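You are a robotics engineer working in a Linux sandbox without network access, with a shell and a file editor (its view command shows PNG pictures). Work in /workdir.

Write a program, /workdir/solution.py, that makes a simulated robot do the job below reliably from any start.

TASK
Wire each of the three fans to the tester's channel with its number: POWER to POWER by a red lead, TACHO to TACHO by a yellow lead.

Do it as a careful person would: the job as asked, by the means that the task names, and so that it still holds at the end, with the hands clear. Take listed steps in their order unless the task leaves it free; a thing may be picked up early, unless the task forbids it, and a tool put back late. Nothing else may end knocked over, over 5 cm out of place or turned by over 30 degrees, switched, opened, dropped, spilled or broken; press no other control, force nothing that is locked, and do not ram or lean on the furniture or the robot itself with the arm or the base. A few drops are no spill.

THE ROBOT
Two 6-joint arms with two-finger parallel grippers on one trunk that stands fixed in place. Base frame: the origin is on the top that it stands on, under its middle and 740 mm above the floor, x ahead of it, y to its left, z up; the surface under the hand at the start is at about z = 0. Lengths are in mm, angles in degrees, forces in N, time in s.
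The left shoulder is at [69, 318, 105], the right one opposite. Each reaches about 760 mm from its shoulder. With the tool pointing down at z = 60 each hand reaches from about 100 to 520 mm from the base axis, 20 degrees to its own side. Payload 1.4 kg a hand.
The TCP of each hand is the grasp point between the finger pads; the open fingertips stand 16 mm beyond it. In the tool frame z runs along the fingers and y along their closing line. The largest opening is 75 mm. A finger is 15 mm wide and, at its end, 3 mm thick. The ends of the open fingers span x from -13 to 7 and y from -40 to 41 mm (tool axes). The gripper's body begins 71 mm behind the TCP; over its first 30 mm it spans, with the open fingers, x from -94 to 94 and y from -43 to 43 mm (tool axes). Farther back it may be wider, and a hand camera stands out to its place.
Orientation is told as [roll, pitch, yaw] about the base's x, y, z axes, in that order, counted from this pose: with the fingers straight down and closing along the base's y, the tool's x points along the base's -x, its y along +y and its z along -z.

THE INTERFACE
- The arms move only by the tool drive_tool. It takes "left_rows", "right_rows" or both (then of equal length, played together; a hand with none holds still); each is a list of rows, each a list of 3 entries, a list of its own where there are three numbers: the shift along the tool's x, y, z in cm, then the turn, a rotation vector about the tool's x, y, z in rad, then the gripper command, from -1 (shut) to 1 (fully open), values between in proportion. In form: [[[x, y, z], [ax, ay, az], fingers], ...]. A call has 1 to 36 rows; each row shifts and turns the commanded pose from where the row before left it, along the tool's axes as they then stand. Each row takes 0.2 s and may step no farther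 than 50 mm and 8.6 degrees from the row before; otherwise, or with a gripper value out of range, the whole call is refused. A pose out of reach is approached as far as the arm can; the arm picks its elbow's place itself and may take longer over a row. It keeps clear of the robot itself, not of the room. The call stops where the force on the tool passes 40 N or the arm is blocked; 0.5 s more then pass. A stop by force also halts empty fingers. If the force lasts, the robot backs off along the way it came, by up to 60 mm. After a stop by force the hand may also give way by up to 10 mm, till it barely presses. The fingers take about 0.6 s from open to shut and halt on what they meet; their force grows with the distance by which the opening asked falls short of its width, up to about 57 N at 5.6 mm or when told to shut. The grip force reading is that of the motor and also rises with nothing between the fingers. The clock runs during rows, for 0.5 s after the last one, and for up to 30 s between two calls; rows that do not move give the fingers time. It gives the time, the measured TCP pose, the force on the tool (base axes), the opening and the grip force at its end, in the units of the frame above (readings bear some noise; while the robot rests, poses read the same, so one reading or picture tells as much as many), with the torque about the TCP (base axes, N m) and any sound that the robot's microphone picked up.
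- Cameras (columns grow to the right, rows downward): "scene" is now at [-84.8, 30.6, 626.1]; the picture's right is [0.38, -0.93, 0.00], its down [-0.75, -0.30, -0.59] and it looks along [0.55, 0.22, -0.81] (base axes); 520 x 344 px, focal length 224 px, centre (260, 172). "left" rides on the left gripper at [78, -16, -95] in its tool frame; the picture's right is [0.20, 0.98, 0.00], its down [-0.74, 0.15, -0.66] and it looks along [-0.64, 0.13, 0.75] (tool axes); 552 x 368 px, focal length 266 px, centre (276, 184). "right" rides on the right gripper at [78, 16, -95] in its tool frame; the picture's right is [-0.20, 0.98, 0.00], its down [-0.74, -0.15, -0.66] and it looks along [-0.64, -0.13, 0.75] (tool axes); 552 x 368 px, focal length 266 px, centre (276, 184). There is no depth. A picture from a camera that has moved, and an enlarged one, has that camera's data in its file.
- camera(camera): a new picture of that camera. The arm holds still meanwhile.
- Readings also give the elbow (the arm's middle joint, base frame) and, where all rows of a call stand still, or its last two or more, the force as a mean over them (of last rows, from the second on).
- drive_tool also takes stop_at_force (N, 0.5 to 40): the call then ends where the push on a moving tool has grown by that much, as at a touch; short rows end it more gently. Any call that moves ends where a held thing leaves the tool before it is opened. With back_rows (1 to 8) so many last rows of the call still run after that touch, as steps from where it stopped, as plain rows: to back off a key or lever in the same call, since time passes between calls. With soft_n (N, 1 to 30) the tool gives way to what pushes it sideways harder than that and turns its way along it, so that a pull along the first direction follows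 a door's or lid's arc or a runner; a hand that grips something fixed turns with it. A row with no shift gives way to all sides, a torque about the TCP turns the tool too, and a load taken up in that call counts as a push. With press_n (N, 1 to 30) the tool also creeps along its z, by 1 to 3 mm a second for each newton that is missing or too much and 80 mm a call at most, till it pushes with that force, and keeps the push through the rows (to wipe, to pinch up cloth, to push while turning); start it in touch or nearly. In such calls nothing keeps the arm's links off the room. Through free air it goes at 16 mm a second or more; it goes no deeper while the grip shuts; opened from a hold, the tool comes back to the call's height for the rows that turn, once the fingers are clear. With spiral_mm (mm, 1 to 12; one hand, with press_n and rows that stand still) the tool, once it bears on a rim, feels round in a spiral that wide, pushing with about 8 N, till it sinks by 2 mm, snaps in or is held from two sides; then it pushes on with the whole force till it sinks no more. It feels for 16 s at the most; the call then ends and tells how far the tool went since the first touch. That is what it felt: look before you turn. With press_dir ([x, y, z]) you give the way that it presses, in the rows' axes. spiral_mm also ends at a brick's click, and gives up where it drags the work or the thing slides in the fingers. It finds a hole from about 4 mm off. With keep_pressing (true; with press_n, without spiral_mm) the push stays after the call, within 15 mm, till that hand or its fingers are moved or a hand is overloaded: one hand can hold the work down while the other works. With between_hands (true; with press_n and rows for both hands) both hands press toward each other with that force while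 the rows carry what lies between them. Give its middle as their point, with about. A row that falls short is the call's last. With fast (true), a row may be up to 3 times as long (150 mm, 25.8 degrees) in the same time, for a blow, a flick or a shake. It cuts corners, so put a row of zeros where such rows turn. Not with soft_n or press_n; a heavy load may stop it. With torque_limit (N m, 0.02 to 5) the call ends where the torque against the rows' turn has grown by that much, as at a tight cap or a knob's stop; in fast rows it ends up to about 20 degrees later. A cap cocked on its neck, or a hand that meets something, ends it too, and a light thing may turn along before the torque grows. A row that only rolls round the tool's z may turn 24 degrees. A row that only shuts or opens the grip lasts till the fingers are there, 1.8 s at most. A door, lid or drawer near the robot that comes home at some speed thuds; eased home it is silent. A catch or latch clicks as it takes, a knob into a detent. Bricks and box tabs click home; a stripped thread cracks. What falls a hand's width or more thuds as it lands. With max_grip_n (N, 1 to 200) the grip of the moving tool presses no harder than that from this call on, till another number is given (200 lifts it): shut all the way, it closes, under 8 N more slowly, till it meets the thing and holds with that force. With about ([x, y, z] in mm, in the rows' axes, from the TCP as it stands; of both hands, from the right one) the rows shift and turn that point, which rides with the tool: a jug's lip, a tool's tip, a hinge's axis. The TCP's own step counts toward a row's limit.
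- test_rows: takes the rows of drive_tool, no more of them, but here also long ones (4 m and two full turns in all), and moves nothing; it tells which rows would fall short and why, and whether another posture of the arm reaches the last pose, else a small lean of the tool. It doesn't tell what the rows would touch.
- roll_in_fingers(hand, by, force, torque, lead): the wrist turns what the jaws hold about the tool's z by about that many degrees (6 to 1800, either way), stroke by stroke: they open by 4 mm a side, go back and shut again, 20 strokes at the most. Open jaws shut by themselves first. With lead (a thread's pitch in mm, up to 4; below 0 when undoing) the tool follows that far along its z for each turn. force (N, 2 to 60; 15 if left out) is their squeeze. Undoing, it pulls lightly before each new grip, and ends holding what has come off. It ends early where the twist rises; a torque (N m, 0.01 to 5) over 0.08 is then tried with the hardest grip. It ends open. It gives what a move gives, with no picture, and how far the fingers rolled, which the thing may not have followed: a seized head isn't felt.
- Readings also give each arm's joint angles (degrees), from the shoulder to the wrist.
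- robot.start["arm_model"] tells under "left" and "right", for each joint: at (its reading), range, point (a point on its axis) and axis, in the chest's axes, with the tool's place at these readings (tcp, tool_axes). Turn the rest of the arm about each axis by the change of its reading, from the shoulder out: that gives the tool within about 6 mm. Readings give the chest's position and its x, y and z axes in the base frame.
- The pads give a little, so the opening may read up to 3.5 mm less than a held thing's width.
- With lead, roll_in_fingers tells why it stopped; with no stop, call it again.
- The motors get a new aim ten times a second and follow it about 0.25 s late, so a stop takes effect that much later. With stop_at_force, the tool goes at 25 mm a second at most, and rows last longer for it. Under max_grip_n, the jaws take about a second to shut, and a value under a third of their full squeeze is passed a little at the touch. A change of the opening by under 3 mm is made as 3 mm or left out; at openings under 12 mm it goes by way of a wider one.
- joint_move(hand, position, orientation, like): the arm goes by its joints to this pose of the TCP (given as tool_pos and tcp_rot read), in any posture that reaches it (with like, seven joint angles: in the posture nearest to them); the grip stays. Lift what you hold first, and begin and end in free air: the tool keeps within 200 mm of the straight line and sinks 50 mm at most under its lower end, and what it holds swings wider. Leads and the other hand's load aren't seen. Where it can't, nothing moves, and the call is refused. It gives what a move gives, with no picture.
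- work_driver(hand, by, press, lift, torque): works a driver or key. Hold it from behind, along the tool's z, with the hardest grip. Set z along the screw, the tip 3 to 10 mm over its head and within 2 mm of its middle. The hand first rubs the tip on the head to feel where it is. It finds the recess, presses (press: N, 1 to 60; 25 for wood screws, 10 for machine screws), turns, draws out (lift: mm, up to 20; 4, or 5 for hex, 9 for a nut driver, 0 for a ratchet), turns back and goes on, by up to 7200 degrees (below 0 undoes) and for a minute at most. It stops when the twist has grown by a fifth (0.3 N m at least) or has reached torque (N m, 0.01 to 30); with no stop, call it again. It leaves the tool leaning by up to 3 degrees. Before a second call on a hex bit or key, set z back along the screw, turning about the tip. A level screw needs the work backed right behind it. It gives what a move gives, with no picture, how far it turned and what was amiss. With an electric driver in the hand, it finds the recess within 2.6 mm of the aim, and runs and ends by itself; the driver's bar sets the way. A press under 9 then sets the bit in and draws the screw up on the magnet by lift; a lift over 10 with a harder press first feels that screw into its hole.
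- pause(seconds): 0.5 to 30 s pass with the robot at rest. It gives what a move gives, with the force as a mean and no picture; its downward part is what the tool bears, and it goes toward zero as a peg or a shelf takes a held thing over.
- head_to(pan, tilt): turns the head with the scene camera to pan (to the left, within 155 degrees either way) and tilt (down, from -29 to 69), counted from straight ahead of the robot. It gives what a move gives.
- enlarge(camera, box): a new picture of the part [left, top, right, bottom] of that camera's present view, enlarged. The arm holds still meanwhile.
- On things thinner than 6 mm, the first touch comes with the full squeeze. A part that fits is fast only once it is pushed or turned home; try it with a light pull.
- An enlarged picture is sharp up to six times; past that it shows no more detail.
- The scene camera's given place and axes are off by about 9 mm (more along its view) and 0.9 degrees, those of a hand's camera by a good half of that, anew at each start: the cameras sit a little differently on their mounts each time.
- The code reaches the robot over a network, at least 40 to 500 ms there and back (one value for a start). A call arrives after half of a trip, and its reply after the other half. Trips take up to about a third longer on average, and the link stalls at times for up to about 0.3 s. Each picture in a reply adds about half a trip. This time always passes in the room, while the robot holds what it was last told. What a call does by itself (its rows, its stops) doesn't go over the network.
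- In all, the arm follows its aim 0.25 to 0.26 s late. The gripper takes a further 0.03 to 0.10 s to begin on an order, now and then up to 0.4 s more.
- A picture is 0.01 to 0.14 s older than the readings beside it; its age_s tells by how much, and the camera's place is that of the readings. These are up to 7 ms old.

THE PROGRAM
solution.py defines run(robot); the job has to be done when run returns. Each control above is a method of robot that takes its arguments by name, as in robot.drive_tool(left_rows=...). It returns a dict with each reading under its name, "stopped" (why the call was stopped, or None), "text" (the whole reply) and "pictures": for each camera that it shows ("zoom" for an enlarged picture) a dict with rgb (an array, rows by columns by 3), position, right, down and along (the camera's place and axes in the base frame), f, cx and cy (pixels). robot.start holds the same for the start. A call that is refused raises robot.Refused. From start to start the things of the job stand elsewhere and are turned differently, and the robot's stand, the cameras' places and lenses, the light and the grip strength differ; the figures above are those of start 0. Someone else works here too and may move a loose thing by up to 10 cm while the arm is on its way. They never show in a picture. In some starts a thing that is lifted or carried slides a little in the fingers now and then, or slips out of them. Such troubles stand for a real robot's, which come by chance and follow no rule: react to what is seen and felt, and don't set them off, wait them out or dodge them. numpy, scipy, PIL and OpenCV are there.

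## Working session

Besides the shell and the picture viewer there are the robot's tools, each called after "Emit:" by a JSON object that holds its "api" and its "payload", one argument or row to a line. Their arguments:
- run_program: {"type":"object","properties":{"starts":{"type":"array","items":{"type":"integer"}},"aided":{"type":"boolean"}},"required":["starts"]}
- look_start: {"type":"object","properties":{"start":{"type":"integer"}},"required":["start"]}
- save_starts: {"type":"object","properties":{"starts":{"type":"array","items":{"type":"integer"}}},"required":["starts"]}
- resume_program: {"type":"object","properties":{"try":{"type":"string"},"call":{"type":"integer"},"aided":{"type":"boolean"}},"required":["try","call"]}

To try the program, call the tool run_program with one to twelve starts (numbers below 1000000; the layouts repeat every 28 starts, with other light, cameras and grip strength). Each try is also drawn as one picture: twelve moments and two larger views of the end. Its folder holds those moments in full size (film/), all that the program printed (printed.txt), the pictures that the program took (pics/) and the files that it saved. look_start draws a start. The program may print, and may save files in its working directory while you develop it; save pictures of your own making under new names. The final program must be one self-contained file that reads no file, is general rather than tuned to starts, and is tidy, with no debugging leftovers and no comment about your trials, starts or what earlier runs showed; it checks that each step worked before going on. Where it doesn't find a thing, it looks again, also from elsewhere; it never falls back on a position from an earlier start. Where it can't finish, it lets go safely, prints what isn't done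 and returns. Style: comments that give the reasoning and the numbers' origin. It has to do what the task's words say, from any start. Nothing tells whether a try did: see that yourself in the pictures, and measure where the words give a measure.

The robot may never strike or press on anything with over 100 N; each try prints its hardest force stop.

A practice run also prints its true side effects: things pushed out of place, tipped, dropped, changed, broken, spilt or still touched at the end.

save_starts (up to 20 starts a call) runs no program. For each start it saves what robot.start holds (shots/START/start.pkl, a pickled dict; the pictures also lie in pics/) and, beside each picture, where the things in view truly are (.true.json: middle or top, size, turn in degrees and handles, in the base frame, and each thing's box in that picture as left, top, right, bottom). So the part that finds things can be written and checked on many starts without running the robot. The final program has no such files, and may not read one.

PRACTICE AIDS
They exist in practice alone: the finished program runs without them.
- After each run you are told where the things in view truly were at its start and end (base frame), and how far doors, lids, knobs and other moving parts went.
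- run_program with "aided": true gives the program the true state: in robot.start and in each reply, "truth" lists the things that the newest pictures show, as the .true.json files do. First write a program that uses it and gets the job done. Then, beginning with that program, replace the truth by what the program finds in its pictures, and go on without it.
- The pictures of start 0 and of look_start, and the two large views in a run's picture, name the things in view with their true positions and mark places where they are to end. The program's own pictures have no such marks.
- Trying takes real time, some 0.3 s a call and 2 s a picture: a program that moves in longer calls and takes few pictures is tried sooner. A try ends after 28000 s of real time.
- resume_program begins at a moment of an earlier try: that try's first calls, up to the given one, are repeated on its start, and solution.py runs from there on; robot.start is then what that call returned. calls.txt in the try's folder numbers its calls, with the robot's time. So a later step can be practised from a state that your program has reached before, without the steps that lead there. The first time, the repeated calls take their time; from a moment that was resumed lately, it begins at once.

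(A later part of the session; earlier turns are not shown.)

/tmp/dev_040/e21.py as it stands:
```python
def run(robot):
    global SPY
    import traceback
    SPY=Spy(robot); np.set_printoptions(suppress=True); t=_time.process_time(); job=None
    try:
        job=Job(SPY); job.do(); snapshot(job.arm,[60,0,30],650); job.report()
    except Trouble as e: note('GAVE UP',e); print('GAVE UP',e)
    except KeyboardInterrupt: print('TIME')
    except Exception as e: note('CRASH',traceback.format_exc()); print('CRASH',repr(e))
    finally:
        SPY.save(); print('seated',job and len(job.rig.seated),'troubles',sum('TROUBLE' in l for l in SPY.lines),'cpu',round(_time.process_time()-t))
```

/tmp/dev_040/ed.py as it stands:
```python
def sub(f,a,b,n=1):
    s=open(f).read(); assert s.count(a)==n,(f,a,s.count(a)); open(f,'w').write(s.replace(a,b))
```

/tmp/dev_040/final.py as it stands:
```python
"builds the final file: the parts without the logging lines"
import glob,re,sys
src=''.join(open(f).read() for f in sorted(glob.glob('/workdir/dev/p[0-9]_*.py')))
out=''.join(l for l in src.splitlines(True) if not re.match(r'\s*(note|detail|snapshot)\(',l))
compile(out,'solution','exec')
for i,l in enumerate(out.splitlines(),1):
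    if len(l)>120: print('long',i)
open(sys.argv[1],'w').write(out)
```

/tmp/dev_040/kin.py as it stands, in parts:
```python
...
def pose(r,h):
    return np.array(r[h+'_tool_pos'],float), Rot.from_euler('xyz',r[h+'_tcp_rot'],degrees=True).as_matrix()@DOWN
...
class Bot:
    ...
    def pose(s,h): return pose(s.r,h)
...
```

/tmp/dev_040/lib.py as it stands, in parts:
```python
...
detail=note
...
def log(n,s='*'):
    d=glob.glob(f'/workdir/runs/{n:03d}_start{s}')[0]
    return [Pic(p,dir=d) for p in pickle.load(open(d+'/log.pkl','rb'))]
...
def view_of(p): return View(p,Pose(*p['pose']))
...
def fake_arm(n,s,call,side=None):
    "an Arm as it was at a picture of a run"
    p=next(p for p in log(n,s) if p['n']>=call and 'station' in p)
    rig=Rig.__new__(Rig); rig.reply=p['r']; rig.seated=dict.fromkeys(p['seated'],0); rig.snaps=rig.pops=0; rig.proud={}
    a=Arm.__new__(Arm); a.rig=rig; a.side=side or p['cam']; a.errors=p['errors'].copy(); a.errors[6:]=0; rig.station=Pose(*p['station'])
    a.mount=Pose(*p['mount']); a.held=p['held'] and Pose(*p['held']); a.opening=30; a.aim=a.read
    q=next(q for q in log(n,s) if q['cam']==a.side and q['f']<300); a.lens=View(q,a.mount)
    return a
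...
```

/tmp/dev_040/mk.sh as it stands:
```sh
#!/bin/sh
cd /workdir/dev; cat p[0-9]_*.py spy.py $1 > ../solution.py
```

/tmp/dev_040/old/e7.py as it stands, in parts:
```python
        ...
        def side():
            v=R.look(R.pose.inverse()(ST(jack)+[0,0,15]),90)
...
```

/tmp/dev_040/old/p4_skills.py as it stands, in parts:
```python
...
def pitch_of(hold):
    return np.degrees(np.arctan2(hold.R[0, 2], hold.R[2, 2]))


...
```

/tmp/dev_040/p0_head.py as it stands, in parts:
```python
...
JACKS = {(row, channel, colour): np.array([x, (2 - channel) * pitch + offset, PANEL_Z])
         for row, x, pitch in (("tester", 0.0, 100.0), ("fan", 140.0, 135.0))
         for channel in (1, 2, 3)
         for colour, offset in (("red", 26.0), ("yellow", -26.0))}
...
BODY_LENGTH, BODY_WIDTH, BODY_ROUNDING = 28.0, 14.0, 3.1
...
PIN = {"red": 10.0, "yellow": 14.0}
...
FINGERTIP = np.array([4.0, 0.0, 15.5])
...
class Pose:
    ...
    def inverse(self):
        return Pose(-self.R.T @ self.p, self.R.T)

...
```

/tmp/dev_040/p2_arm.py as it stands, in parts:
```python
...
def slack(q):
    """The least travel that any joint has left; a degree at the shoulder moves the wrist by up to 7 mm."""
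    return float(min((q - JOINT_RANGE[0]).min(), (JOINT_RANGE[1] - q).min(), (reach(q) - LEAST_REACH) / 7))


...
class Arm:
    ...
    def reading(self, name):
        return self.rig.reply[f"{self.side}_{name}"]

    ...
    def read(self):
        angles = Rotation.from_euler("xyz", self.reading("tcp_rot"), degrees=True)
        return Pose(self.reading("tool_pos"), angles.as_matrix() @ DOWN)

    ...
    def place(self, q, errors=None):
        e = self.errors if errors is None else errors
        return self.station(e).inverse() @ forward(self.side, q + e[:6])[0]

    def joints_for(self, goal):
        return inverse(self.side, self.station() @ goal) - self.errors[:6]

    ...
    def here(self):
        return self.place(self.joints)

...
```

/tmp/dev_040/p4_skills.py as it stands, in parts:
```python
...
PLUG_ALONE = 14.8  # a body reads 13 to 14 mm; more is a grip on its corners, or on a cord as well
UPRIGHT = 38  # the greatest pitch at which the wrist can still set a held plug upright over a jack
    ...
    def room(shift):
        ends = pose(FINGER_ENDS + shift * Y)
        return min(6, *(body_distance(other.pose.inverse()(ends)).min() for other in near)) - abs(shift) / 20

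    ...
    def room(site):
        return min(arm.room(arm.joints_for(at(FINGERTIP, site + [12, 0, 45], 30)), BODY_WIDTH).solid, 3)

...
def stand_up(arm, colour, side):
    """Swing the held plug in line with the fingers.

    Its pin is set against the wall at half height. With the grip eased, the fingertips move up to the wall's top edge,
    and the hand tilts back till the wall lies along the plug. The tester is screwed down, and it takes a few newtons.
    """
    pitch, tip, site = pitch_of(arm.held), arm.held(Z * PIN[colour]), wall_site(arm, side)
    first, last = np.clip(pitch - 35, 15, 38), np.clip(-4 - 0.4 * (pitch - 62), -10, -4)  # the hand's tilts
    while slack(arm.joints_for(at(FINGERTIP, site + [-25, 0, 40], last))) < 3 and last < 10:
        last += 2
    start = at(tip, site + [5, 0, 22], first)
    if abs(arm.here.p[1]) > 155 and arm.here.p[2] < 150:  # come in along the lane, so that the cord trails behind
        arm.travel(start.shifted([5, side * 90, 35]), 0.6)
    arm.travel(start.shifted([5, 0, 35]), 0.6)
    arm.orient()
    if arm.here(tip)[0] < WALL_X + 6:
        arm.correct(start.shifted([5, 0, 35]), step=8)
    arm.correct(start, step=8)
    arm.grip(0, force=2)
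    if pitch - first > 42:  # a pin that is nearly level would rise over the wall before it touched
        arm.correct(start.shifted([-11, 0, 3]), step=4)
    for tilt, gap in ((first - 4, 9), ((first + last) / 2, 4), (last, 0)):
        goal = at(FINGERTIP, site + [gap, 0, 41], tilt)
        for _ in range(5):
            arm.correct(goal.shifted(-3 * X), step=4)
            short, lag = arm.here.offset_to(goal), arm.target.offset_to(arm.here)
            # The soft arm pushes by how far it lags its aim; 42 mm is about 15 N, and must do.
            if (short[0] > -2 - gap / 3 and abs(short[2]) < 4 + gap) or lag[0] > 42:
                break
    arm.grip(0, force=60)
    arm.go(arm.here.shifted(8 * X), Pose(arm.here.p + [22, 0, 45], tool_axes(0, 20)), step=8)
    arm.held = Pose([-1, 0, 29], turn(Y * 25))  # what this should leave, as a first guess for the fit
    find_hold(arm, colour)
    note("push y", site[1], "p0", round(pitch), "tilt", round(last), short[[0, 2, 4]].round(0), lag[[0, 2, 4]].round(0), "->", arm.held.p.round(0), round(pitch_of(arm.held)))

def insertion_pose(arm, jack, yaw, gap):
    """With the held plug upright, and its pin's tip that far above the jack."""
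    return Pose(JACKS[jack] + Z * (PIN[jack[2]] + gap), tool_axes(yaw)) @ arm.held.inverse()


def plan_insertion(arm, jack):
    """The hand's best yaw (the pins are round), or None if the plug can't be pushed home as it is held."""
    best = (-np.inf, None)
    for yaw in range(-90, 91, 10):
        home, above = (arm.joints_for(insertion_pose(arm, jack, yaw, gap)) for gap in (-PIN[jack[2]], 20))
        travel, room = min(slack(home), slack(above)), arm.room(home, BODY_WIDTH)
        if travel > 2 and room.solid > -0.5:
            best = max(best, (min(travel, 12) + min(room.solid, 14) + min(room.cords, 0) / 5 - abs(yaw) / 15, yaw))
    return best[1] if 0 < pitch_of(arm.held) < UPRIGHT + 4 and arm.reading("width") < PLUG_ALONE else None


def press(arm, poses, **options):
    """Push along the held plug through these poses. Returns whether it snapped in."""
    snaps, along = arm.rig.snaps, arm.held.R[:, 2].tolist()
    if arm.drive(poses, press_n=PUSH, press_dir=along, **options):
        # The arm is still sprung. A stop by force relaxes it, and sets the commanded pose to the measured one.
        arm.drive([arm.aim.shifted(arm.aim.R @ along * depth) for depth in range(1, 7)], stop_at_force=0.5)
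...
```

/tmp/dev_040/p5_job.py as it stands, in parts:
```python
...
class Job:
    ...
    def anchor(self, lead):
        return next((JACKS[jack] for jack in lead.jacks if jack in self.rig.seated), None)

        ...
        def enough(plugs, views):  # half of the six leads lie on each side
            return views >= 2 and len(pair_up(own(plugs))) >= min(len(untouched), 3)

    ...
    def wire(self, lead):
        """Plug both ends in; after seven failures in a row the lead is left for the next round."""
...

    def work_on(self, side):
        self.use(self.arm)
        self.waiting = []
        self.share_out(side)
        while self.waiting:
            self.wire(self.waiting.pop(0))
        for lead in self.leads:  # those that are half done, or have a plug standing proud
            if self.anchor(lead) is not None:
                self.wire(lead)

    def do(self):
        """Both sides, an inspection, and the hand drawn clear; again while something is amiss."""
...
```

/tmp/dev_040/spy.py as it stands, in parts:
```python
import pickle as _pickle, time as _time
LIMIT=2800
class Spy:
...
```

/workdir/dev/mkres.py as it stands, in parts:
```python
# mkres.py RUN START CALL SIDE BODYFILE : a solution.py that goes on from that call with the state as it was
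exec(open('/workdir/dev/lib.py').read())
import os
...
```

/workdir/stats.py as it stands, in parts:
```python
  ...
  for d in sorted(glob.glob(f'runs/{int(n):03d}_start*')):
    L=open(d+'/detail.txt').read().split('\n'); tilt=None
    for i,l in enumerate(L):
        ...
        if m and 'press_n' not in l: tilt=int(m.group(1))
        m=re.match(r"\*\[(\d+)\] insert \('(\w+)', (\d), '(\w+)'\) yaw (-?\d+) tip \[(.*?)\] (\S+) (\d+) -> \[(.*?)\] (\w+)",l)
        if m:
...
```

```bash
cd /workdir/dev; cat > /tmp/arch.py <<'E'
exec(open('/workdir/dev/lib.py').read())
import re
from multiprocessing import Pool
def one(d):
    r=int(d.split('/')[-1][:3]); s=int(d.split('start')[1]); L=log(r,s); out=[]
    prev=0
    for l in open(d+'/detail.txt'):
        m=re.match(r"\*\[(\d+)\] insert \('(\w+)', (\d), '(\w+)'\) yaw (-?\d+)",l)
        if not m: continue
        n=int(m[1]); best=(0,)
        for p in L:
            if n-16<=p['n']<=n and p['cam']!='scene' and p['f']<300 and p.get('held'):
                v=view_of(p)
                if np.linalg.norm(v.pose.p[:2]-JACKS[(m[2],int(m[3]),m[4])][:2])>140: continue
                col=m[4]; 
                for c in PIN:
                    dt=cv2.distanceTransform(v.mask[c].astype('u1'),cv2.DIST_L2,3)
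                    # thin discs/plugs: only long blobs
                    k,lab,st,_=cv2.connectedComponentsWithStats((dt>7).astype('u1'))
                    for i in range(1,k):
                        if max(st[i,2],st[i,3])>90:
                            w=np.where(lab==i,dt,0); w[:8]=w[-8:]=0; w[:,:8]=w[:,-8:]=0
                            y,x=np.unravel_index(w.argmax(),w.shape); z=2.2*v.f/max(w.max(),1)
                            P=v.pose(np.array([(x-v.centre[0])/v.f*z,(y-v.centre[1])/v.f*z,z]))
                            best=max(best,(round(float(w.max())),c[0],p['n'],tuple(P.round()),tuple(v.pose.p.round())))
        out.append((m[2][0]+m[3]+m[4][0],int(m[5]),best,r,s))
    return out
D=[d for r in (38,39,43) for d in sorted(glob.glob(f'/workdir/runs/{r:03d}_start*'))]
with Pool(8) as P: R=sum(P.map(one,D),[])
import collections
print(collections.Counter(x[0] for x in R))
for x in sorted(R):
    if x[2][0]>9: print(str(x).replace('np.float64',''))
E
python3 /tmp/arch.py
```

```text
Counter({'f1r': 43, 't2r': 40, 'f2y': 40, 'f3y': 39, 'f2r': 37, 'f1y': 36, 't2y': 36, 'f3r': 36, 't1y': 35, 't1r': 35, 't3r': 35, 't3y': 35})
('f1r', -20, (10, 'y', 345, ((50.0), (113.0), (88.0)), ((14.0), (184.0), (128.0))), 38, 49)
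('f1r', -20, (12, 'y', 260, ((62.0), (153.0), (136.0)), ((39.0), (224.0), (137.0))), 43, 64)
('f1r', -20, (12, 'y', 271, ((58.0), (138.0), (126.0)), ((16.0), (190.0), (130.0))), 39, 74)
('f1r', -20, (15, 'y', 253, ((46.0), (142.0), (132.0)), ((22.0), (187.0), (153.0))), 39, 29)
('f1r', -20, (20, 'y', 276, ((40.0), (159.0), (122.0)), ((16.0), (186.0), (130.0))), 43, 29)
('f1r', -20, (21, 'y', 267, ((40.0), (183.0), (144.0)), ((26.0), (219.0), (147.0))), 39, 35)
('f1r', -20, (21, 'y', 289, ((39.0), (152.0), (121.0)), ((20.0), (184.0), (133.0))), 43, 57)
('f1r', -10, (10, 'y', 273, ((52.0), (128.0), (96.0)), ((27.0), (196.0), (145.0))), 38, 33)
('f1r', -10, (11, 'y', 268, ((42.0), (156.0), (74.0)), ((15.0), (206.0), (118.0))), 39, 43)
('f1r', -10, (11, 'y', 270, ((55.0), (126.0), (121.0)), ((17.0), (193.0), (127.0))), 43, 51)
('f1r', -10, (13, 'y', 273, ((32.0), (146.0), (99.0)), ((12.0), (199.0), (134.0))), 43, 65)
('f1r', -10, (13, 'y', 280, ((53.0), (124.0), (88.0)), ((23.0), (169.0), (127.0))), 39, 28)
('f1r', -10, (13, 'y', 280, ((58.0), (124.0), (86.0)), ((30.0), (160.0), (128.0))), 43, 38)
('f1r', -10, (13, 'y', 288, ((37.0), (152.0), (74.0)), ((21.0), (198.0), (117.0))), 43, 48)
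('f1r', -10, (14, 'r', 269, ((58.0), (129.0), (121.0)), ((15.0), (171.0), (127.0))), 39, 41)
('f1r', -10, (15, 'y', 253, ((43.0), (177.0), (144.0)), ((14.0), (201.0), (160.0))), 38, 36)
('f1r', -10, (19, 'y', 249, ((44.0), (161.0), (133.0)), ((27.0), (198.0), (145.0))), 39, 47)
('f1r', -10, (21, 'y', 268, ((50.0), (138.0), (129.0)), ((21.0), (167.0), (132.0))), 38, 40)
('f1r', -10, (22, 'r', 271, ((34.0), (142.0), (116.0)), ((10.0), (167.0), (129.0))), 43, 50)
('f1r', 0, (10, 'y', 635, ((65.0), (126.0), (87.0)), ((35.0), (179.0), (141.0))), 39, 31)
('f1r', 0, (11, 'r', 437, ((66.0), (106.0), (88.0)), ((13.0), (150.0), (109.0))), 38, 53)
('f1r', 0, (11, 'y', 260, ((71.0), (95.0), (89.0)), ((27.0), (146.0), (138.0))), 39, 39)
('f1r', 0, (11, 'y', 1006, ((73.0), (100.0), (89.0)), ((31.0), (147.0), (137.0))), 38, 46)
('f1r', 0, (13, 'y', 276, ((52.0), (113.0), (149.0)), ((2.0), (145.0), (149.0))), 38, 32)
('f1r', 0, (15, 'y', 262, ((29.0), (150.0), (100.0)), ((4.0), (181.0), (139.0))), 38, 37)
('f1r', 0, (21, 'r', 265, ((51.0), (120.0), (122.0)), ((27.0), (145.0), (142.0))), 39, 30)
('f1y', 0, (11, 'r', 154, ((59.0), (91.0), (144.0)), ((16.0), (128.0), (172.0))), 38, 36)
('f1y', 0, (11, 'r', 156, ((73.0), (88.0), (130.0)), ((28.0), (132.0), (151.0))), 43, 64)
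('f1y', 0, (11, 'r', 173, ((54.0), (72.0), (94.0)), ((22.0), (123.0), (132.0))), 38, 33)
('f1y', 0, (13, 'r', 188, ((50.0), (79.0), (97.0)), ((26.0), (125.0), (134.0))), 43, 48)
('f1y', 0, (14, 'r', 162, ((47.0), (78.0), (95.0)), ((20.0), (104.0), (138.0))), 43, 52)
('f1y', 0, (14, 'r', 636, ((53.0), (61.0), (83.0)), ((15.0), (99.0), (113.0))), 38, 53)
('f1y', 0, (19, 'r', 171, ((42.0), (110.0), (119.0)), ((17.0), (131.0), (132.0))), 39, 43)
('f1y', 0, (22, 'r', 169, ((48.0), (82.0), (121.0)), ((24.0), (97.0), (136.0))), 39, 41)
('f1y', 0, (30, 'r', 157, ((47.0), (105.0), (151.0)), ((27.0), (125.0), (150.0))), 39, 47)
('f1y', 0, (37, 'r', 171, ((43.0), (79.0), (152.0)), ((22.0), (92.0), (152.0))), 43, 29)
('f1y', 10, (14, 'r', 490, ((52.0), (69.0), (94.0)), ((34.0), (108.0), (141.0))), 39, 31)
('f1y', 10, (32, 'r', 656, ((35.0), (69.0), (89.0)), ((14.0), (77.0), (95.0))), 38, 53)
('f1y', 10, (57, 'r', 153, ((39.0), (63.0), (167.0)), ((29.0), (72.0), (176.0))), 39, 29)
('f1y', 20, (10, 'r', 164, ((102.0), (49.0), (143.0)), ((33.0), (84.0), (161.0))), 43, 72)
('f1y', 20, (15, 'r', 148, ((69.0), (49.0), (174.0)), ((29.0), (82.0), (196.0))), 43, 51)
('f1y', 20, (27, 'y', 158, ((55.0), (83.0), (155.0)), ((42.0), (57.0), (159.0))), 38, 32)
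('f1y', 20, (27, 'y', 159, ((53.0), (83.0), (159.0)), ((40.0), (58.0), (163.0))), 39, 74)
('f1y', 20, (27, 'y', 171, ((53.0), (81.0), (158.0)), ((40.0), (55.0), (162.0))), 43, 50)
('f1y', 20, (28, 'y', 149, ((49.0), (82.0), (190.0)), ((37.0), (57.0), (194.0))), 43, 60)
('f1y', 20, (32, 'r', 168, ((46.0), (67.0), (148.0)), ((43.0), (55.0), (168.0))), 43, 57)
('f2r', -10, (10, 'r', 668, ((66.0), (53.0), (87.0)), ((14.0), (32.0), (123.0))), 43, 57)
('f2y', 0, (11, 'r', 364, ((89.0), (27.0), (168.0)), ((29.0), (-12.0), (187.0))), 38, 44)
('f2y', 0, (12, 'r', 362, ((89.0), (18.0), (166.0)), ((25.0), (-15.0), (163.0))), 43, 51)
('f2y', 0, (15, 'r', 555, ((71.0), (-20.0), (173.0)), ((26.0), (-38.0), (170.0))), 38, 46)
('f2y', 0, (15, 'r', 852, ((74.0), (-12.0), (155.0)), ((31.0), (-39.0), (151.0))), 38, 46)
('f2y', 0, (16, 'r', 729, ((73.0), (-15.0), (160.0)), ((33.0), (-38.0), (158.0))), 38, 46)
('f2y', 0, (16, 'r', 786, ((71.0), (-17.0), (175.0)), ((29.0), (-37.0), (172.0))), 38, 46)
('f2y', 0, (20, 'r', 657, ((77.0), (-15.0), (164.0)), ((46.0), (-39.0), (166.0))), 38, 46)
('f3r', -20, (18, 'y', 477, ((51.0), (-40.0), (113.0)), ((28.0), (-44.0), (146.0))), 38, 45)
('f3r', -20, (41, 'y', 472, ((38.0), (-68.0), (148.0)), ((19.0), (-77.0), (148.0))), 43, 55)
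('f3r', -20, (49, 'y', 461, ((45.0), (-75.0), (161.0)), ((29.0), (-84.0), (162.0))), 43, 60)
('f3r', -10, (12, 'y', 473, ((54.0), (-51.0), (104.0)), ((28.0), (-97.0), (151.0))), 43, 52)
('f3r', -10, (21, 'y', 510, ((52.0), (-87.0), (146.0)), ((24.0), (-104.0), (156.0))), 38, 32)
('f3r', -10, (23, 'y', 447, ((52.0), (-89.0), (172.0)), ((22.0), (-105.0), (173.0))), 39, 29)
('f3r', -10, (33, 'y', 452, ((58.0), (-90.0), (171.0)), ((45.0), (-69.0), (176.0))), 43, 64)
('f3r', 0, (10, 'y', 527, ((83.0), (-82.0), (168.0)), ((19.0), (-120.0), (167.0))), 38, 53)
('f3r', 0, (11, 'y', 499, ((57.0), (-84.0), (79.0)), ((22.0), (-94.0), (136.0))), 43, 72)
('f3r', 0, (12, 'y', 991, ((48.0), (-54.0), (91.0)), ((2.0), (-95.0), (122.0))), 38, 42)
('f3r', 0, (14, 'y', 454, ((55.0), (-86.0), (166.0)), ((18.0), (-127.0), (178.0))), 43, 50)
('f3r', 0, (15, 'y', 458, ((57.0), (-94.0), (119.0)), ((20.0), (-121.0), (128.0))), 39, 39)
('f3r', 0, (19, 'y', 474, ((44.0), (-101.0), (119.0)), ((19.0), (-121.0), (133.0))), 39, 41)
('f3r', 0, (20, 'y', 466, ((49.0), (-86.0), (171.0)), ((22.0), (-121.0), (176.0))), 39, 74)
('f3r', 0, (20, 'y', 490, ((44.0), (-67.0), (100.0)), ((22.0), (-95.0), (130.0))), 38, 44)
('f3r', 0, (20, 'y', 491, ((55.0), (-99.0), (121.0)), ((33.0), (-119.0), (135.0))), 39, 28)
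('f3r', 0, (21, 'y', 484, ((46.0), (-79.0), (119.0)), ((20.0), (-93.0), (135.0))), 39, 34)
('f3r', 0, (22, 'y', 165, ((54.0), (-77.0), (126.0)), ((31.0), (-90.0), (143.0))), 39, 31)
('f3r', 0, (23, 'y', 462, ((33.0), (-76.0), (113.0)), ((9.0), (-88.0), (126.0))), 38, 36)
('f3r', 0, (29, 'y', 467, ((47.0), (-81.0), (152.0)), ((23.0), (-98.0), (157.0))), 43, 51)
('f3r', 10, (21, 'y', 455, ((44.0), (-94.0), (115.0)), ((21.0), (-111.0), (130.0))), 39, 47)
('f3r', 10, (21, 'y', 464, ((48.0), (-81.0), (158.0)), ((18.0), (-109.0), (159.0))), 39, 43)
('f3r', 30, (11, 'y', 554, ((42.0), (-92.0), (97.0)), ((15.0), (-154.0), (119.0))), 38, 37)
('f3y', -50, (17, 'y', 677, ((72.0), (-92.0), (107.0)), ((58.0), (-86.0), (145.0))), 39, 41)
('f3y', -30, (16, 'y', 572, ((76.0), (-93.0), (100.0)), ((52.0), (-90.0), (140.0))), 39, 47)
('f3y', -30, (48, 'y', 690, ((58.0), (-80.0), (176.0)), ((43.0), (-84.0), (183.0))), 38, 36)
('f3y', -10, (31, 'y', 636, ((35.0), (-139.0), (185.0)), ((21.0), (-121.0), (190.0))), 38, 37)
('f3y', 0, (11, 'r', 626, ((50.0), (-134.0), (83.0)), ((9.0), (-179.0), (119.0))), 39, 30)
('f3y', 0, (17, 'r', 627, ((49.0), (-138.0), (144.0)), ((28.0), (-176.0), (166.0))), 38, 32)
('f3y', 0, (19, 'r', 585, ((46.0), (-142.0), (143.0)), ((27.0), (-176.0), (162.0))), 43, 60)
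('f3y', 0, (19, 'r', 603, ((48.0), (-145.0), (149.0)), ((30.0), (-179.0), (168.0))), 43, 29)
('f3y', 0, (20, 'y', 593, ((34.0), (-145.0), (115.0)), ((10.0), (-172.0), (127.0))), 43, 52)
('f3y', 0, (20, 'y', 702, ((47.0), (-143.0), (123.0)), ((25.0), (-171.0), (136.0))), 39, 41)
('f3y', 0, (20, 'y', 789, ((50.0), (-146.0), (130.0)), ((30.0), (-173.0), (145.0))), 39, 41)
('f3y', 0, (34, 'y', 597, ((26.0), (-170.0), (131.0)), ((11.0), (-152.0), (135.0))), 43, 51)
('f3y', 0, (35, 'y', 629, ((32.0), (-157.0), (174.0)), ((18.0), (-139.0), (179.0))), 39, 43)
('f3y', 0, (36, 'y', 575, ((35.0), (-162.0), (174.0)), ((21.0), (-145.0), (179.0))), 38, 44)
('f3y', 0, (37, 'y', 585, ((37.0), (-163.0), (167.0)), ((23.0), (-146.0), (172.0))), 39, 35)
('f3y', 0, (37, 'y', 608, ((27.0), (-161.0), (162.0)), ((14.0), (-145.0), (165.0))), 43, 65)
('f3y', 0, (38, 'y', 651, ((39.0), (-161.0), (183.0)), ((26.0), (-144.0), (188.0))), 43, 48)
('f3y', 0, (40, 'y', 254, ((46.0), (-160.0), (185.0)), ((34.0), (-143.0), (190.0))), 39, 31)
('f3y', 0, (40, 'y', 592, ((43.0), (-163.0), (174.0)), ((31.0), (-147.0), (179.0))), 39, 34)
('f3y', 0, (40, 'y', 599, ((55.0), (-162.0), (183.0)), ((43.0), (-145.0), (188.0))), 38, 33)
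('f3y', 10, (17, 'r', 626, ((59.0), (-171.0), (122.0)), ((35.0), (-189.0), (140.0))), 38, 40)
('f3y', 20, (10, 'r', 787, ((46.0), (-143.0), (79.0)), ((32.0), (-205.0), (132.0))), 38, 53)
('f3y', 20, (10, 'r', 1093, ((43.0), (-128.0), (88.0)), ((15.0), (-189.0), (134.0))), 38, 42)
('f3y', 20, (22, 'y', 573, ((53.0), (-178.0), (180.0)), ((40.0), (-214.0), (185.0))), 39, 39)
('f3y', 20, (30, 'y', 615, ((54.0), (-176.0), (135.0)), ((45.0), (-203.0), (138.0))), 39, 28)
('t1y', 10, (22, 'y', 224, ((-104.0), (63.0), (134.0)), ((-124.0), (34.0), (137.0))), 43, 29)
('t1y', 10, (23, 'y', 202, ((-97.0), (67.0), (153.0)), ((-116.0), (40.0), (157.0))), 39, 39)
('t1y', 10, (23, 'y', 208, ((-100.0), (72.0), (160.0)), ((-119.0), (44.0), (164.0))), 43, 52)
('t1y', 10, (23, 'y', 212, ((-99.0), (66.0), (176.0)), ((-118.0), (39.0), (181.0))), 43, 50)
('t2r', 10, (20, 'y', 705, ((-110.0), (20.0), (148.0)), ((-131.0), (-13.0), (152.0))), 43, 57)
('t2y', 30, (24, 'y', 420, ((-79.0), (-37.0), (190.0)), ((-96.0), (-66.0), (194.0))), 38, 33)
```

```bash
cd /workdir/dev; cat > /tmp/yw.py <<'E'
exec(open('/workdir/dev/lib.py').read())
import re
from multiprocessing import Pool
def one(d):
    global log
    r=int(d.split('/')[-1][:3]); s=int(d.split('start')[1]); L=log(r,s); out=[]
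    orig=log; log=lambda *a: L
    for l in open(d+'/detail.txt'):
        m=re.match(r"\*\[(\d+)\] insert \('(fan)', ([13]), '(\w+)'\) yaw (-?\d+)",l)
        if not m: continue
        jack=(m[2],int(m[3]),m[4]); a=fake_arm(r,s,int(m[1])-2); side=2-jack[1]; t=[]
        for o in (-20,-10,0,10,20,30,40,50):
            yaw=-o*side
            home, above = (a.joints_for(insertion_pose(a, jack, yaw, gap)) for gap in (-PIN[jack[2]], 20))
            tr,ro=min(slack(home), slack(above)), a.room(home, BODY_WIDTH)
            cam=(a.place(home)@a.mount).p
            t.append(f"{min(tr,12):3.0f},{min(ro.solid,14):3.0f},{ro.cords:3.0f},{cam[1]*side:3.0f}")
        out.append(f"{m[3]}{m[4][0]} {a.side[0]} out{-int(m[5])*side:4d} s{s:3d} "+' |'.join(t))
    log=orig
    return out
D=[d for r in (39,43) for d in sorted(glob.glob(f'/workdir/runs/{r:03d}_start*'))]
with Pool(8) as P: R=sum(P.map(one,D),[])
print('\n'.join(sorted(R)))
E
python3 /tmp/yw.py | grep -E "^(1y|3r)"
```

```text
1y l out   0 s 29  12, 14,-35, 52 | 12, 14,-35, 71 | 12, 14,-35, 91 | 12, 14,-38,112 | 12, 14,-40,133 | 12, 14,-36,153 | 12, 14,-32,172 | 12, 14,-27,188
1y l out   0 s 39  12, 14,-43, 57 | 12, 14,-43, 75 | 12, 14,-39, 95 | 12, 14,-39,115 | 12, 14,-38,135 | 12, 14,-34,154 | 12, 14,-30,171 | 12, 14,-26,187
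1y l out   0 s 41  12, 14,-34, 59 | 12, 14,-34, 77 | 12, 14,-36, 97 | 12, 14,-40,116 | 12, 14,-43,135 | 12, 14,-39,154 | 12, 14,-34,171 | 12, 14,-29,186
1y l out   0 s 52  12, 14,-37, 61 | 12, 14,-37, 80 | 12, 14,-36,101 | 12, 14,-39,121 | 12, 14,-39,142 | 12, 14,-35,161 | 12, 14,-31,178 | 12, 14,-26,194
1y l out  60 s 30  12, 14,-42, 53 | 12, 14,-42, 71 | 12, 14,-42, 91 | 12, 14,-39,111 | 12, 14,-38,131 | 12, 14,-34,151 | 12, 14,-30,169 | 12, 14,-26,185
1y l out  60 s 38  12, 14,-46, 56 | 12, 14,-46, 72 | 12, 14,-45, 89 | 12, 14,-38,107 | 12, 14,-37,125 | 12, 14,-33,143 | 12, 14,-29,159 | 12, 14,-25,174
1y l out -10 s 28  12, 14,-30, 63 | 12, 14,-32, 79 | 12, 14,-36, 96 | 12, 14,-39,113 | 12, 14,-41,131 | 12, 14,-38,147 | 12, 14,-33,163 | 12, 14,-28,177
1y l out -10 s 29  12, 14,-32, 54 | 12, 14,-32, 72 | 12, 14,-36, 92 | 12, 14,-39,112 | 12, 14,-42,132 | 12, 14,-38,151 | 12, 14,-33,169 | 12, 14,-29,185
1y l out -10 s 55  12, 14,-31, 53 | 12, 14,-32, 73 | 12, 14,-36, 94 | 12, 14,-39,115 | 12, 14,-41,136 | 12, 14,-37,157 | 12, 14,-32,175 | 12, 14,-28,192
1y l out -20 s 50  12, 14,-29, 55 | 12, 14,-33, 73 | 12, 14,-37, 92 | 12, 14,-40,112 | 12, 14,-42,131 | 12, 14,-37,150 | 12, 14,-32,168 | 12, 14,-28,184
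1y l out -20 s 57  12, 14,-28, 55 | 12, 14,-32, 73 | 12, 14,-36, 92 | 12, 14,-39,111 | 12, 14,-41,130 | 12, 14,-38,149 | 12, 14,-33,166 | 12, 14,-28,182
1y l out -20 s 60  12, 14,-28, 56 | 12, 14,-32, 74 | 12, 14,-36, 94 | 12, 14,-39,114 | 12, 14,-42,134 | 12, 14,-38,153 | 12, 14,-34,170 | 12, 14,-29,186
1y l out -20 s 74  12, 14,-28, 58 | 12, 14,-32, 76 | 12, 14,-36, 96 | 12, 14,-39,115 | 12, 14,-41,135 | 12, 14,-37,154 | 12, 14,-33,171 | 12, 14,-28,186
1y r out   0 s 34  12, 14,-36, 83 | 12, 14,-33,103 | 12, 14,-36,123 | 12, 14,-39,143 | 12, 14,-39,162 | 12, 14,-35,179 | 12, 14,-30,194 | 12, 14,-26,207
1y r out   0 s 43  12, 14,-40, 88 | 12, 14,-34,109 | 12, 14,-36,130 | 12, 14,-38,150 | 12, 14,-35,170 | 12, 14,-32,187 | 12, 14,-27,202 | 12, 14,-24,214
1y r out   0 s 47  12, 14,-40, 86 | 12, 14,-33,105 | 12, 14,-36,125 | 12, 14,-39,144 | 12, 14,-38,163 | 12, 14,-34,179 | 12, 14,-30,194 | 12, 14,-25,206
1y r out   0 s 48  12, 14,-40, 87 | 12, 14,-33,106 | 12, 14,-36,126 | 12, 14,-39,145 | 12, 14,-39,164 | 12, 14,-35,180 | 12, 14,-30,195 | 12, 14,-26,206
1y r out   0 s 64  12, 14,-42, 93 | 12, 14,-33,113 | 12, 14,-36,133 | 12, 14,-38,152 | 12, 14,-37,170 | 12, 14,-33,186 | 12, 14,-29,200 | 12, 14,-24,211
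1y r out  20 s 65  12, 14,-37, 78 | 12, 14,-35,101 | 12, 14,-36,125 | 12, 14,-33,148 | 12, 14,-29,169 | 12, 14,-26,189 | 12, 14,-22,207 | 12, 14,-19,222
1y r out -10 s 31  12, 14,-33, 90 | 12, 14,-32,108 | 12, 14,-36,127 | 12, 14,-40,144 | 12, 14,-43,161 | 12, 14,-40,176 | 12, 14,-35,189 | 12, 14,-30,200
1y r out -20 s 35  12, 14,-28, 85 | 12, 14,-31,105 | 12, 14,-36,125 | 12, 14,-39,145 | 12, 14,-42,163 | 12, 14,-40,180 | 12, 14,-35,195 | 12, 14,-30,207
1y r out -20 s 51  12, 14,-28, 80 | 12, 14,-32,100 | 12, 14,-36,120 | 12, 14,-39,139 | 12, 14,-41,157 | 12, 14,-38,175 | 12, 14,-33,190 | 12, 14,-28,202
1y r out -20 s 72  12, 14,-28, 84 | 12, 14,-32,103 | 12, 14,-36,122 | 12, 14,-39,141 | 12, 14,-41,159 | 12, 14,-36,175 | 12, 14,-32,189 | 12, 14,-27,201
3r l out   0 s 28  12, 14,-38, 86 | 12, 14,-33,104 | 12, 14,-36,122 | 12, 14,-39,140 | 12, 14,-38,157 | 12, 14,-34,172 | 12, 14,-30,186 | 10, 14,-26,197
3r l out   0 s 29  12, 14,-42, 82 | 12, 14,-34,104 | 12, 14,-37,126 | 12, 14,-39,147 | 12, 14,-36,167 | 12, 14,-32,185 | 12, 14,-28,202 | 10, 14,-24,215
3r l out   0 s 30  12, 14,-48, 85 | 12, 14,-34,105 | 12, 14,-36,126 | 12, 14,-38,146 | 12, 14,-36,165 | 12, 14,-32,183 | 12, 14,-28,198 | 11, 14,-24,210
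3r l out   0 s 38  12, 14,-40, 93 | 12, 14,-33,111 | 12, 14,-36,129 | 12, 14,-39,146 | 12, 14,-38,162 | 12, 14,-34,177 | 12, 14,-30,189 | 11, 14,-25,199
3r l out   0 s 39  12, 14,-47, 81 | 12, 14,-34,102 | 12, 14,-36,122 | 12, 14,-38,143 | 12, 14,-35,162 | 12, 14,-31,180 | 12, 14,-27,195 | 12, 14,-23,208
3r l out   0 s 41  12, 14,-50, 79 | 12, 14,-36,100 | 12, 14,-36,121 | 12, 14,-37,142 | 12, 14,-35,162 | 12, 14,-31,180 | 12, 14,-27,196 |  7, 14,-23,210
3r l out   0 s 50  12, 14,-42, 82 | 12, 14,-33,103 | 12, 14,-35,125 | 12, 14,-37,146 | 12, 14,-34,166 | 12, 14,-30,184 | 12, 14,-26,200 | 12, 14,-23,213
3r l out   0 s 57  12, 14,-41, 83 | 12, 14,-34,104 | 12, 14,-36,125 | 12, 14,-37,146 | 12, 14,-34,166 | 12, 14,-30,184 | 12, 14,-26,199 | 12, 14,-22,212
3r l out   0 s 74  12, 14,-29, 82 | 12, 14,-33,102 | 12, 14,-36,122 | 12, 14,-39,142 | 12, 14,-40,160 | 12, 14,-36,177 | 12, 14,-31,193 |  9, 14,-27,205
3r l out -10 s 29  12, 14,-30, 85 | 12, 14,-33,105 | 12, 14,-36,126 | 12, 14,-39,146 | 12, 14,-41,165 | 12, 14,-36,182 | 12, 14,-32,197 |  9, 14,-27,209
3r l out -10 s 52  12, 14,-32, 78 | 12, 14,-32, 98 | 12, 14,-36,118 | 12, 14,-39,137 | 12, 14,-42,156 | 12, 14,-39,173 | 12, 14,-34,188 | 10, 14,-29,201
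3r l out -20 s 55  12, 14,-29, 80 | 12, 14,-33,102 | 12, 14,-36,124 | 12, 14,-39,145 | 12, 14,-38,166 | 12, 14,-34,184 |  9, 14,-30,200 |  4, 14,-26,214
3r l out -20 s 60  12, 14,-28, 85 | 12, 14,-32,105 | 12, 14,-36,125 | 12, 14,-39,144 | 12, 14,-42,163 | 12, 14,-39,179 | 12, 14,-34,194 | 12, 14,-29,206
3r r out   0 s 31  12, 14,-41, 54 | 12, 14,-41, 72 | 12, 14,-41, 91 | 12, 14,-39,110 | 12, 14,-39,129 | 12, 14,-35,148 | 12, 14,-30,166 | 12, 14,-26,182
3r r out   0 s 34  12, 14,-39, 55 | 12, 14,-39, 74 | 12, 14,-39, 95 | 12, 14,-38,115 | 12, 14,-37,136 | 12, 14,-33,156 | 12, 14,-29,174 | 12, 14,-25,190
3r r out   0 s 51  12, 14,-32, 59 | 12, 14,-33, 78 | 12, 14,-36, 99 | 12, 14,-39,119 | 12, 14,-38,140 | 12, 14,-34,159 | 12, 14,-29,177 | 12, 14,-25,193
3r r out   0 s 65  12, 14,-49, 49 | 12, 14,-40, 71 | 12, 14,-35, 94 | 12, 14,-33,117 | 12, 14,-30,140 | 12, 14,-27,162 |  8, 14,-23,183 | -2, 14,-20,201
3r r out   0 s 72  12, 14,-33, 57 | 12, 14,-34, 76 | 12, 14,-37, 95 | 12, 14,-39,116 | 12, 14,-35,136 | 12, 14,-31,155 | 12, 14,-27,173 | 12, 14,-23,188
3r r out  10 s 43  12, 14,-46, 48 | 12, 14,-46, 67 | 12, 14,-46, 87 | 12, 14,-38,109 | 12, 14,-35,130 |  7, 14,-31,150 | -1, 14,-27,169 |-13, 14,-23,187
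3r r out  10 s 47  12, 14,-43, 54 | 12, 14,-43, 73 | 12, 14,-41, 93 | 12, 14,-38,113 | 12, 14,-36,133 | 12, 14,-32,153 |  6, 14,-28,171 | -0, 14,-24,187
3r r out  60 s 48  12, 13,-57, 52 | 12, 13,-55, 71 | 12, 13,-42, 92 | 12, 13,-37,112 | 12, 13,-34,133 | 12, 13,-30,153 | 12, 13,-27,172 | 12, 13,-23,188
3r r out  60 s 48  12, 14,-57, 52 | 12, 14,-55, 71 | 12, 14,-43, 91 | 12, 14,-38,112 | 12, 14,-34,133 | 12, 14,-30,153 | 12, 14,-26,171 | 12, 14,-23,188
3r r out -10 s 35  12, 14,-30, 56 | 12, 14,-32, 74 | 12, 14,-36, 93 | 12, 14,-40,113 | 12, 14,-43,132 | 12, 14,-41,151 | 12, 14,-35,169 | 12, 14,-30,185
3r r out -10 s 64  12, 14,-28, 51 | 12, 14,-32, 67 | 12, 14,-36, 85 | 12, 14,-40,103 | 10, 14,-42,121 |  7, 14,-40,139 |  3, 14,-35,156 | -1, 14,-30,172
```

```bash
cd /workdir/dev; rm -rf /tmp/dev_043; cp -r . /tmp/dev_043; PYTHONPATH=. python3 - <<'E'
from ed import sub
sub('p4_skills.py','''    """The hand's best yaw (the pins are round), or None if the plug can't be pushed home as it is held."""
    best = (-np.inf, None)
    for yaw in range(-90, 91, 10):
        home, above = (arm.joints_for(insertion_pose(arm, jack, yaw, gap)) for gap in (-PIN[jack[2]], 20))
        travel, room = min(slack(home), slack(above)), arm.room(home, BODY_WIDTH)
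        if travel > 2 and room.solid > -0.5:
            best = max(best, (min(travel, 12) + min(room.solid, 14) + min(room.cords, 0) / 5 - abs(yaw) / 15, yaw))
    return best[1] if 0 < pitch_of(arm.held) < UPRIGHT + 4 and arm.reading("width") < PLUG_ALONE else None
''','''    """The hand's best yaw (the pins are round), or None if the plug can't be pushed home as it is held.

    At a fan's jack the camera is over the lane, where the cords wired before arch up to its height. Turned outward by
    30 degrees it passes some 50 mm beside them, and can't get hooked under one.
    """
    best, liked = (-np.inf, None), -30 * np.sign(JACKS[jack][1]) * (jack[0] == "fan")
    for yaw in range(-90, 91, 10):
        home, above = (arm.joints_for(insertion_pose(arm, jack, yaw, gap)) for gap in (-PIN[jack[2]], 20))
        travel, room = min(slack(home), slack(above)), arm.room(home, BODY_WIDTH)
        if travel > 2 and room.solid > -0.5:
            best = max(best, (min(travel, 12) + min(room.solid, 14) - abs(yaw - liked) / 12, yaw))
    stands_out = arm.held.inverse()(FINGERTIP)[2] < -1  # or the fingertips would meet the panel first
    upright = 0 < pitch_of(arm.held) < UPRIGHT + 4
    return best[1] if stands_out and upright and arm.reading("width") < PLUG_ALONE else None
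''')
sub('p4_skills.py','''    if abs(arm.here.p[1]) > 155 and arm.here.p[2] < 150:  # come in along the lane, so that the cord trails behind
''','''    # Come in along the lane, so that the cord trails behind; but from above where wired cords may cross the lane.
    if abs(site[1]) > 120 and abs(arm.here.p[1]) > 155 and arm.here.p[2] < 150:
''')
sub('p4_skills.py','''the hand tilts back till the wall lies along the plug. The tester is screwed down, and it takes a few newtons.''','''the hand tilts back till the wall lies along the plug. The tester is screwed down, and a light push is enough.''')
sub('p4_skills.py','''# The soft arm pushes by how far it lags its aim; 42 mm is about 15 N, and must do.''','''# The soft arm pushes by how far it lags its aim; 42 mm keeps that under some 20 N.''')
sub('p5_job.py','''        while self.waiting:
            self.wire(self.waiting.pop(0))
        for lead in self.leads:  # those that are half done, or have a plug standing proud
            if self.anchor(lead) is not None:
                self.wire(lead)
''','''        self.mend()
        while self.waiting:
            self.wire(self.waiting.pop(0))
            self.mend()
''')
sub('p5_job.py','''    def work_on(self, side):
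''','''    def mend(self):
        """Finish the leads that are half done or have a plug standing proud, before another loose end lies about."""
        for lead in self.leads:
            if self.anchor(lead) is not None:
                self.wire(lead)

    def work_on(self, side):
''')
E
cat > /tmp/yw2.py <<'E'
exec(open('/workdir/dev/lib.py').read())
import re,collections
from multiprocessing import Pool
def one(d):
    global log
    r=int(d.split('/')[-1][:3]); s=int(d.split('start')[1]); L=log(r,s); out=[]
    orig=log; log=lambda *a: L
    for l in open(d+'/detail.txt'):
        m=re.match(r"\*\[(\d+)\] insert \('(\w+)', (\d), '(\w+)'\) yaw (-?\d+)",l)
        if not m: continue
        jack=(m[2],int(m[3]),m[4]); a=fake_arm(r,s,int(m[1])-2)
        out.append((m[2][0]+m[3]+m[4][0],int(m[5]),plan_insertion(a,jack),round(a.held.inverse()(FINGERTIP)[2],1),s))
    log=orig
    return out
D=[d for r in (38,39,43) for d in sorted(glob.glob(f'/workdir/runs/{r:03d}_start*'))]
with Pool(8) as P: R=sum(P.map(one,D),[])
for j in sorted({x[0] for x in R}):
    print(j,'old',sorted(collections.Counter(x[1] for x in R if x[0]==j).items()),'\n    new',sorted(collections.Counter(str(x[2]) for x in R if x[0]==j).items()))
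print(sorted(R,key=lambda x:-x[3])[:14])
E
python3 /tmp/yw2.py
```

```text
f1r old [(-30, 1), (-20, 16), (-10, 14), (0, 9), (10, 3)] 
    new [('-30', 41), ('None', 2)]
f1y old [(-60, 2), (-20, 1), (-10, 1), (0, 17), (10, 7), (20, 8)] 
    new [('-30', 36)]
f2r old [(-10, 1), (0, 36)] 
    new [('-30', 36), ('-50', 1)]
f2y old [(0, 40)] 
    new [('30', 37), ('40', 1), ('50', 2)]
f3r old [(-20, 3), (-10, 6), (0, 22), (10, 2), (30, 1), (60, 2)] 
    new [('10', 1), ('20', 2), ('30', 33)]
f3y old [(-50, 1), (-30, 2), (-10, 1), (0, 20), (10, 6), (20, 9)] 
    new [('-10', 1), ('-30', 2), ('-50', 1), ('0', 2), ('10', 3), ('20', 6), ('30', 23), ('40', 1)]
t1r old [(-30, 6), (-20, 15), (-10, 6), (0, 8)] 
    new [('-10', 1), ('-20', 6), ('0', 13), ('10', 3), ('20', 11), ('30', 1)]
t1y old [(-40, 2), (-10, 18), (0, 11), (10, 4)] 
    new [('-40', 2), ('0', 29), ('10', 4)]
t2r old [(-20, 3), (-10, 1), (0, 33), (10, 1), (20, 2)] 
    new [('-10', 2), ('-20', 2), ('0', 29), ('20', 2), ('None', 5)]
t2y old [(-10, 1), (0, 31), (10, 1), (20, 1), (30, 2)] 
    new [('0', 31), ('10', 2), ('20', 2), ('30', 1)]
t3r old [(0, 30), (10, 4), (20, 1)] 
    new [('0', 30), ('10', 4), ('20', 1)]
t3y old [(0, 12), (10, 9), (20, 14)] 
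    new [('0', 34), ('None', 1)]
[('t2r', 0, None, np.float64(3.7), 57), ('t2r', 0, None, np.float64(3.6), 57), ('t2r', 0, None, np.float64(3.5), 57), ('t2r', 0, None, np.float64(3.5), 57), ('t2r', 0, None, np.float64(-0.7), 37), ('t3y', 20, None, np.float64(-0.8), 32), ('f1r', -30, None, np.float64(-1.2), 42), ('t2r', 0, 0, np.float64(-1.4), 65), ('t3r', 0, 0, np.float64(-1.9), 64), ('t2r', 0, 0, np.float64(-2.1), 45), ('t2r', 0, 0, np.float64(-2.2), 38), ('t2y', 0, 0, np.float64(-3.2), 49), ('f1r', 10, None, np.float64(-3.3), 42), ('t1r', 0, 0, np.float64(-3.3), 42)]
```

```bash
cd /workdir/dev; PYTHONPATH=. python3 - <<'E'
from ed import sub
sub('p4_skills.py','(FINGERTIP)[2] < -1  #','(FINGERTIP)[2] < 0  #')
E
sed -i 's/^LIMIT=2800/LIMIT=3400/' spy.py; ./mk.sh e21.py; python3 final.py /tmp/final_test.py; python3 names.py /tmp/final_test.py
```

```text
undefined set()
unused ['run']
```

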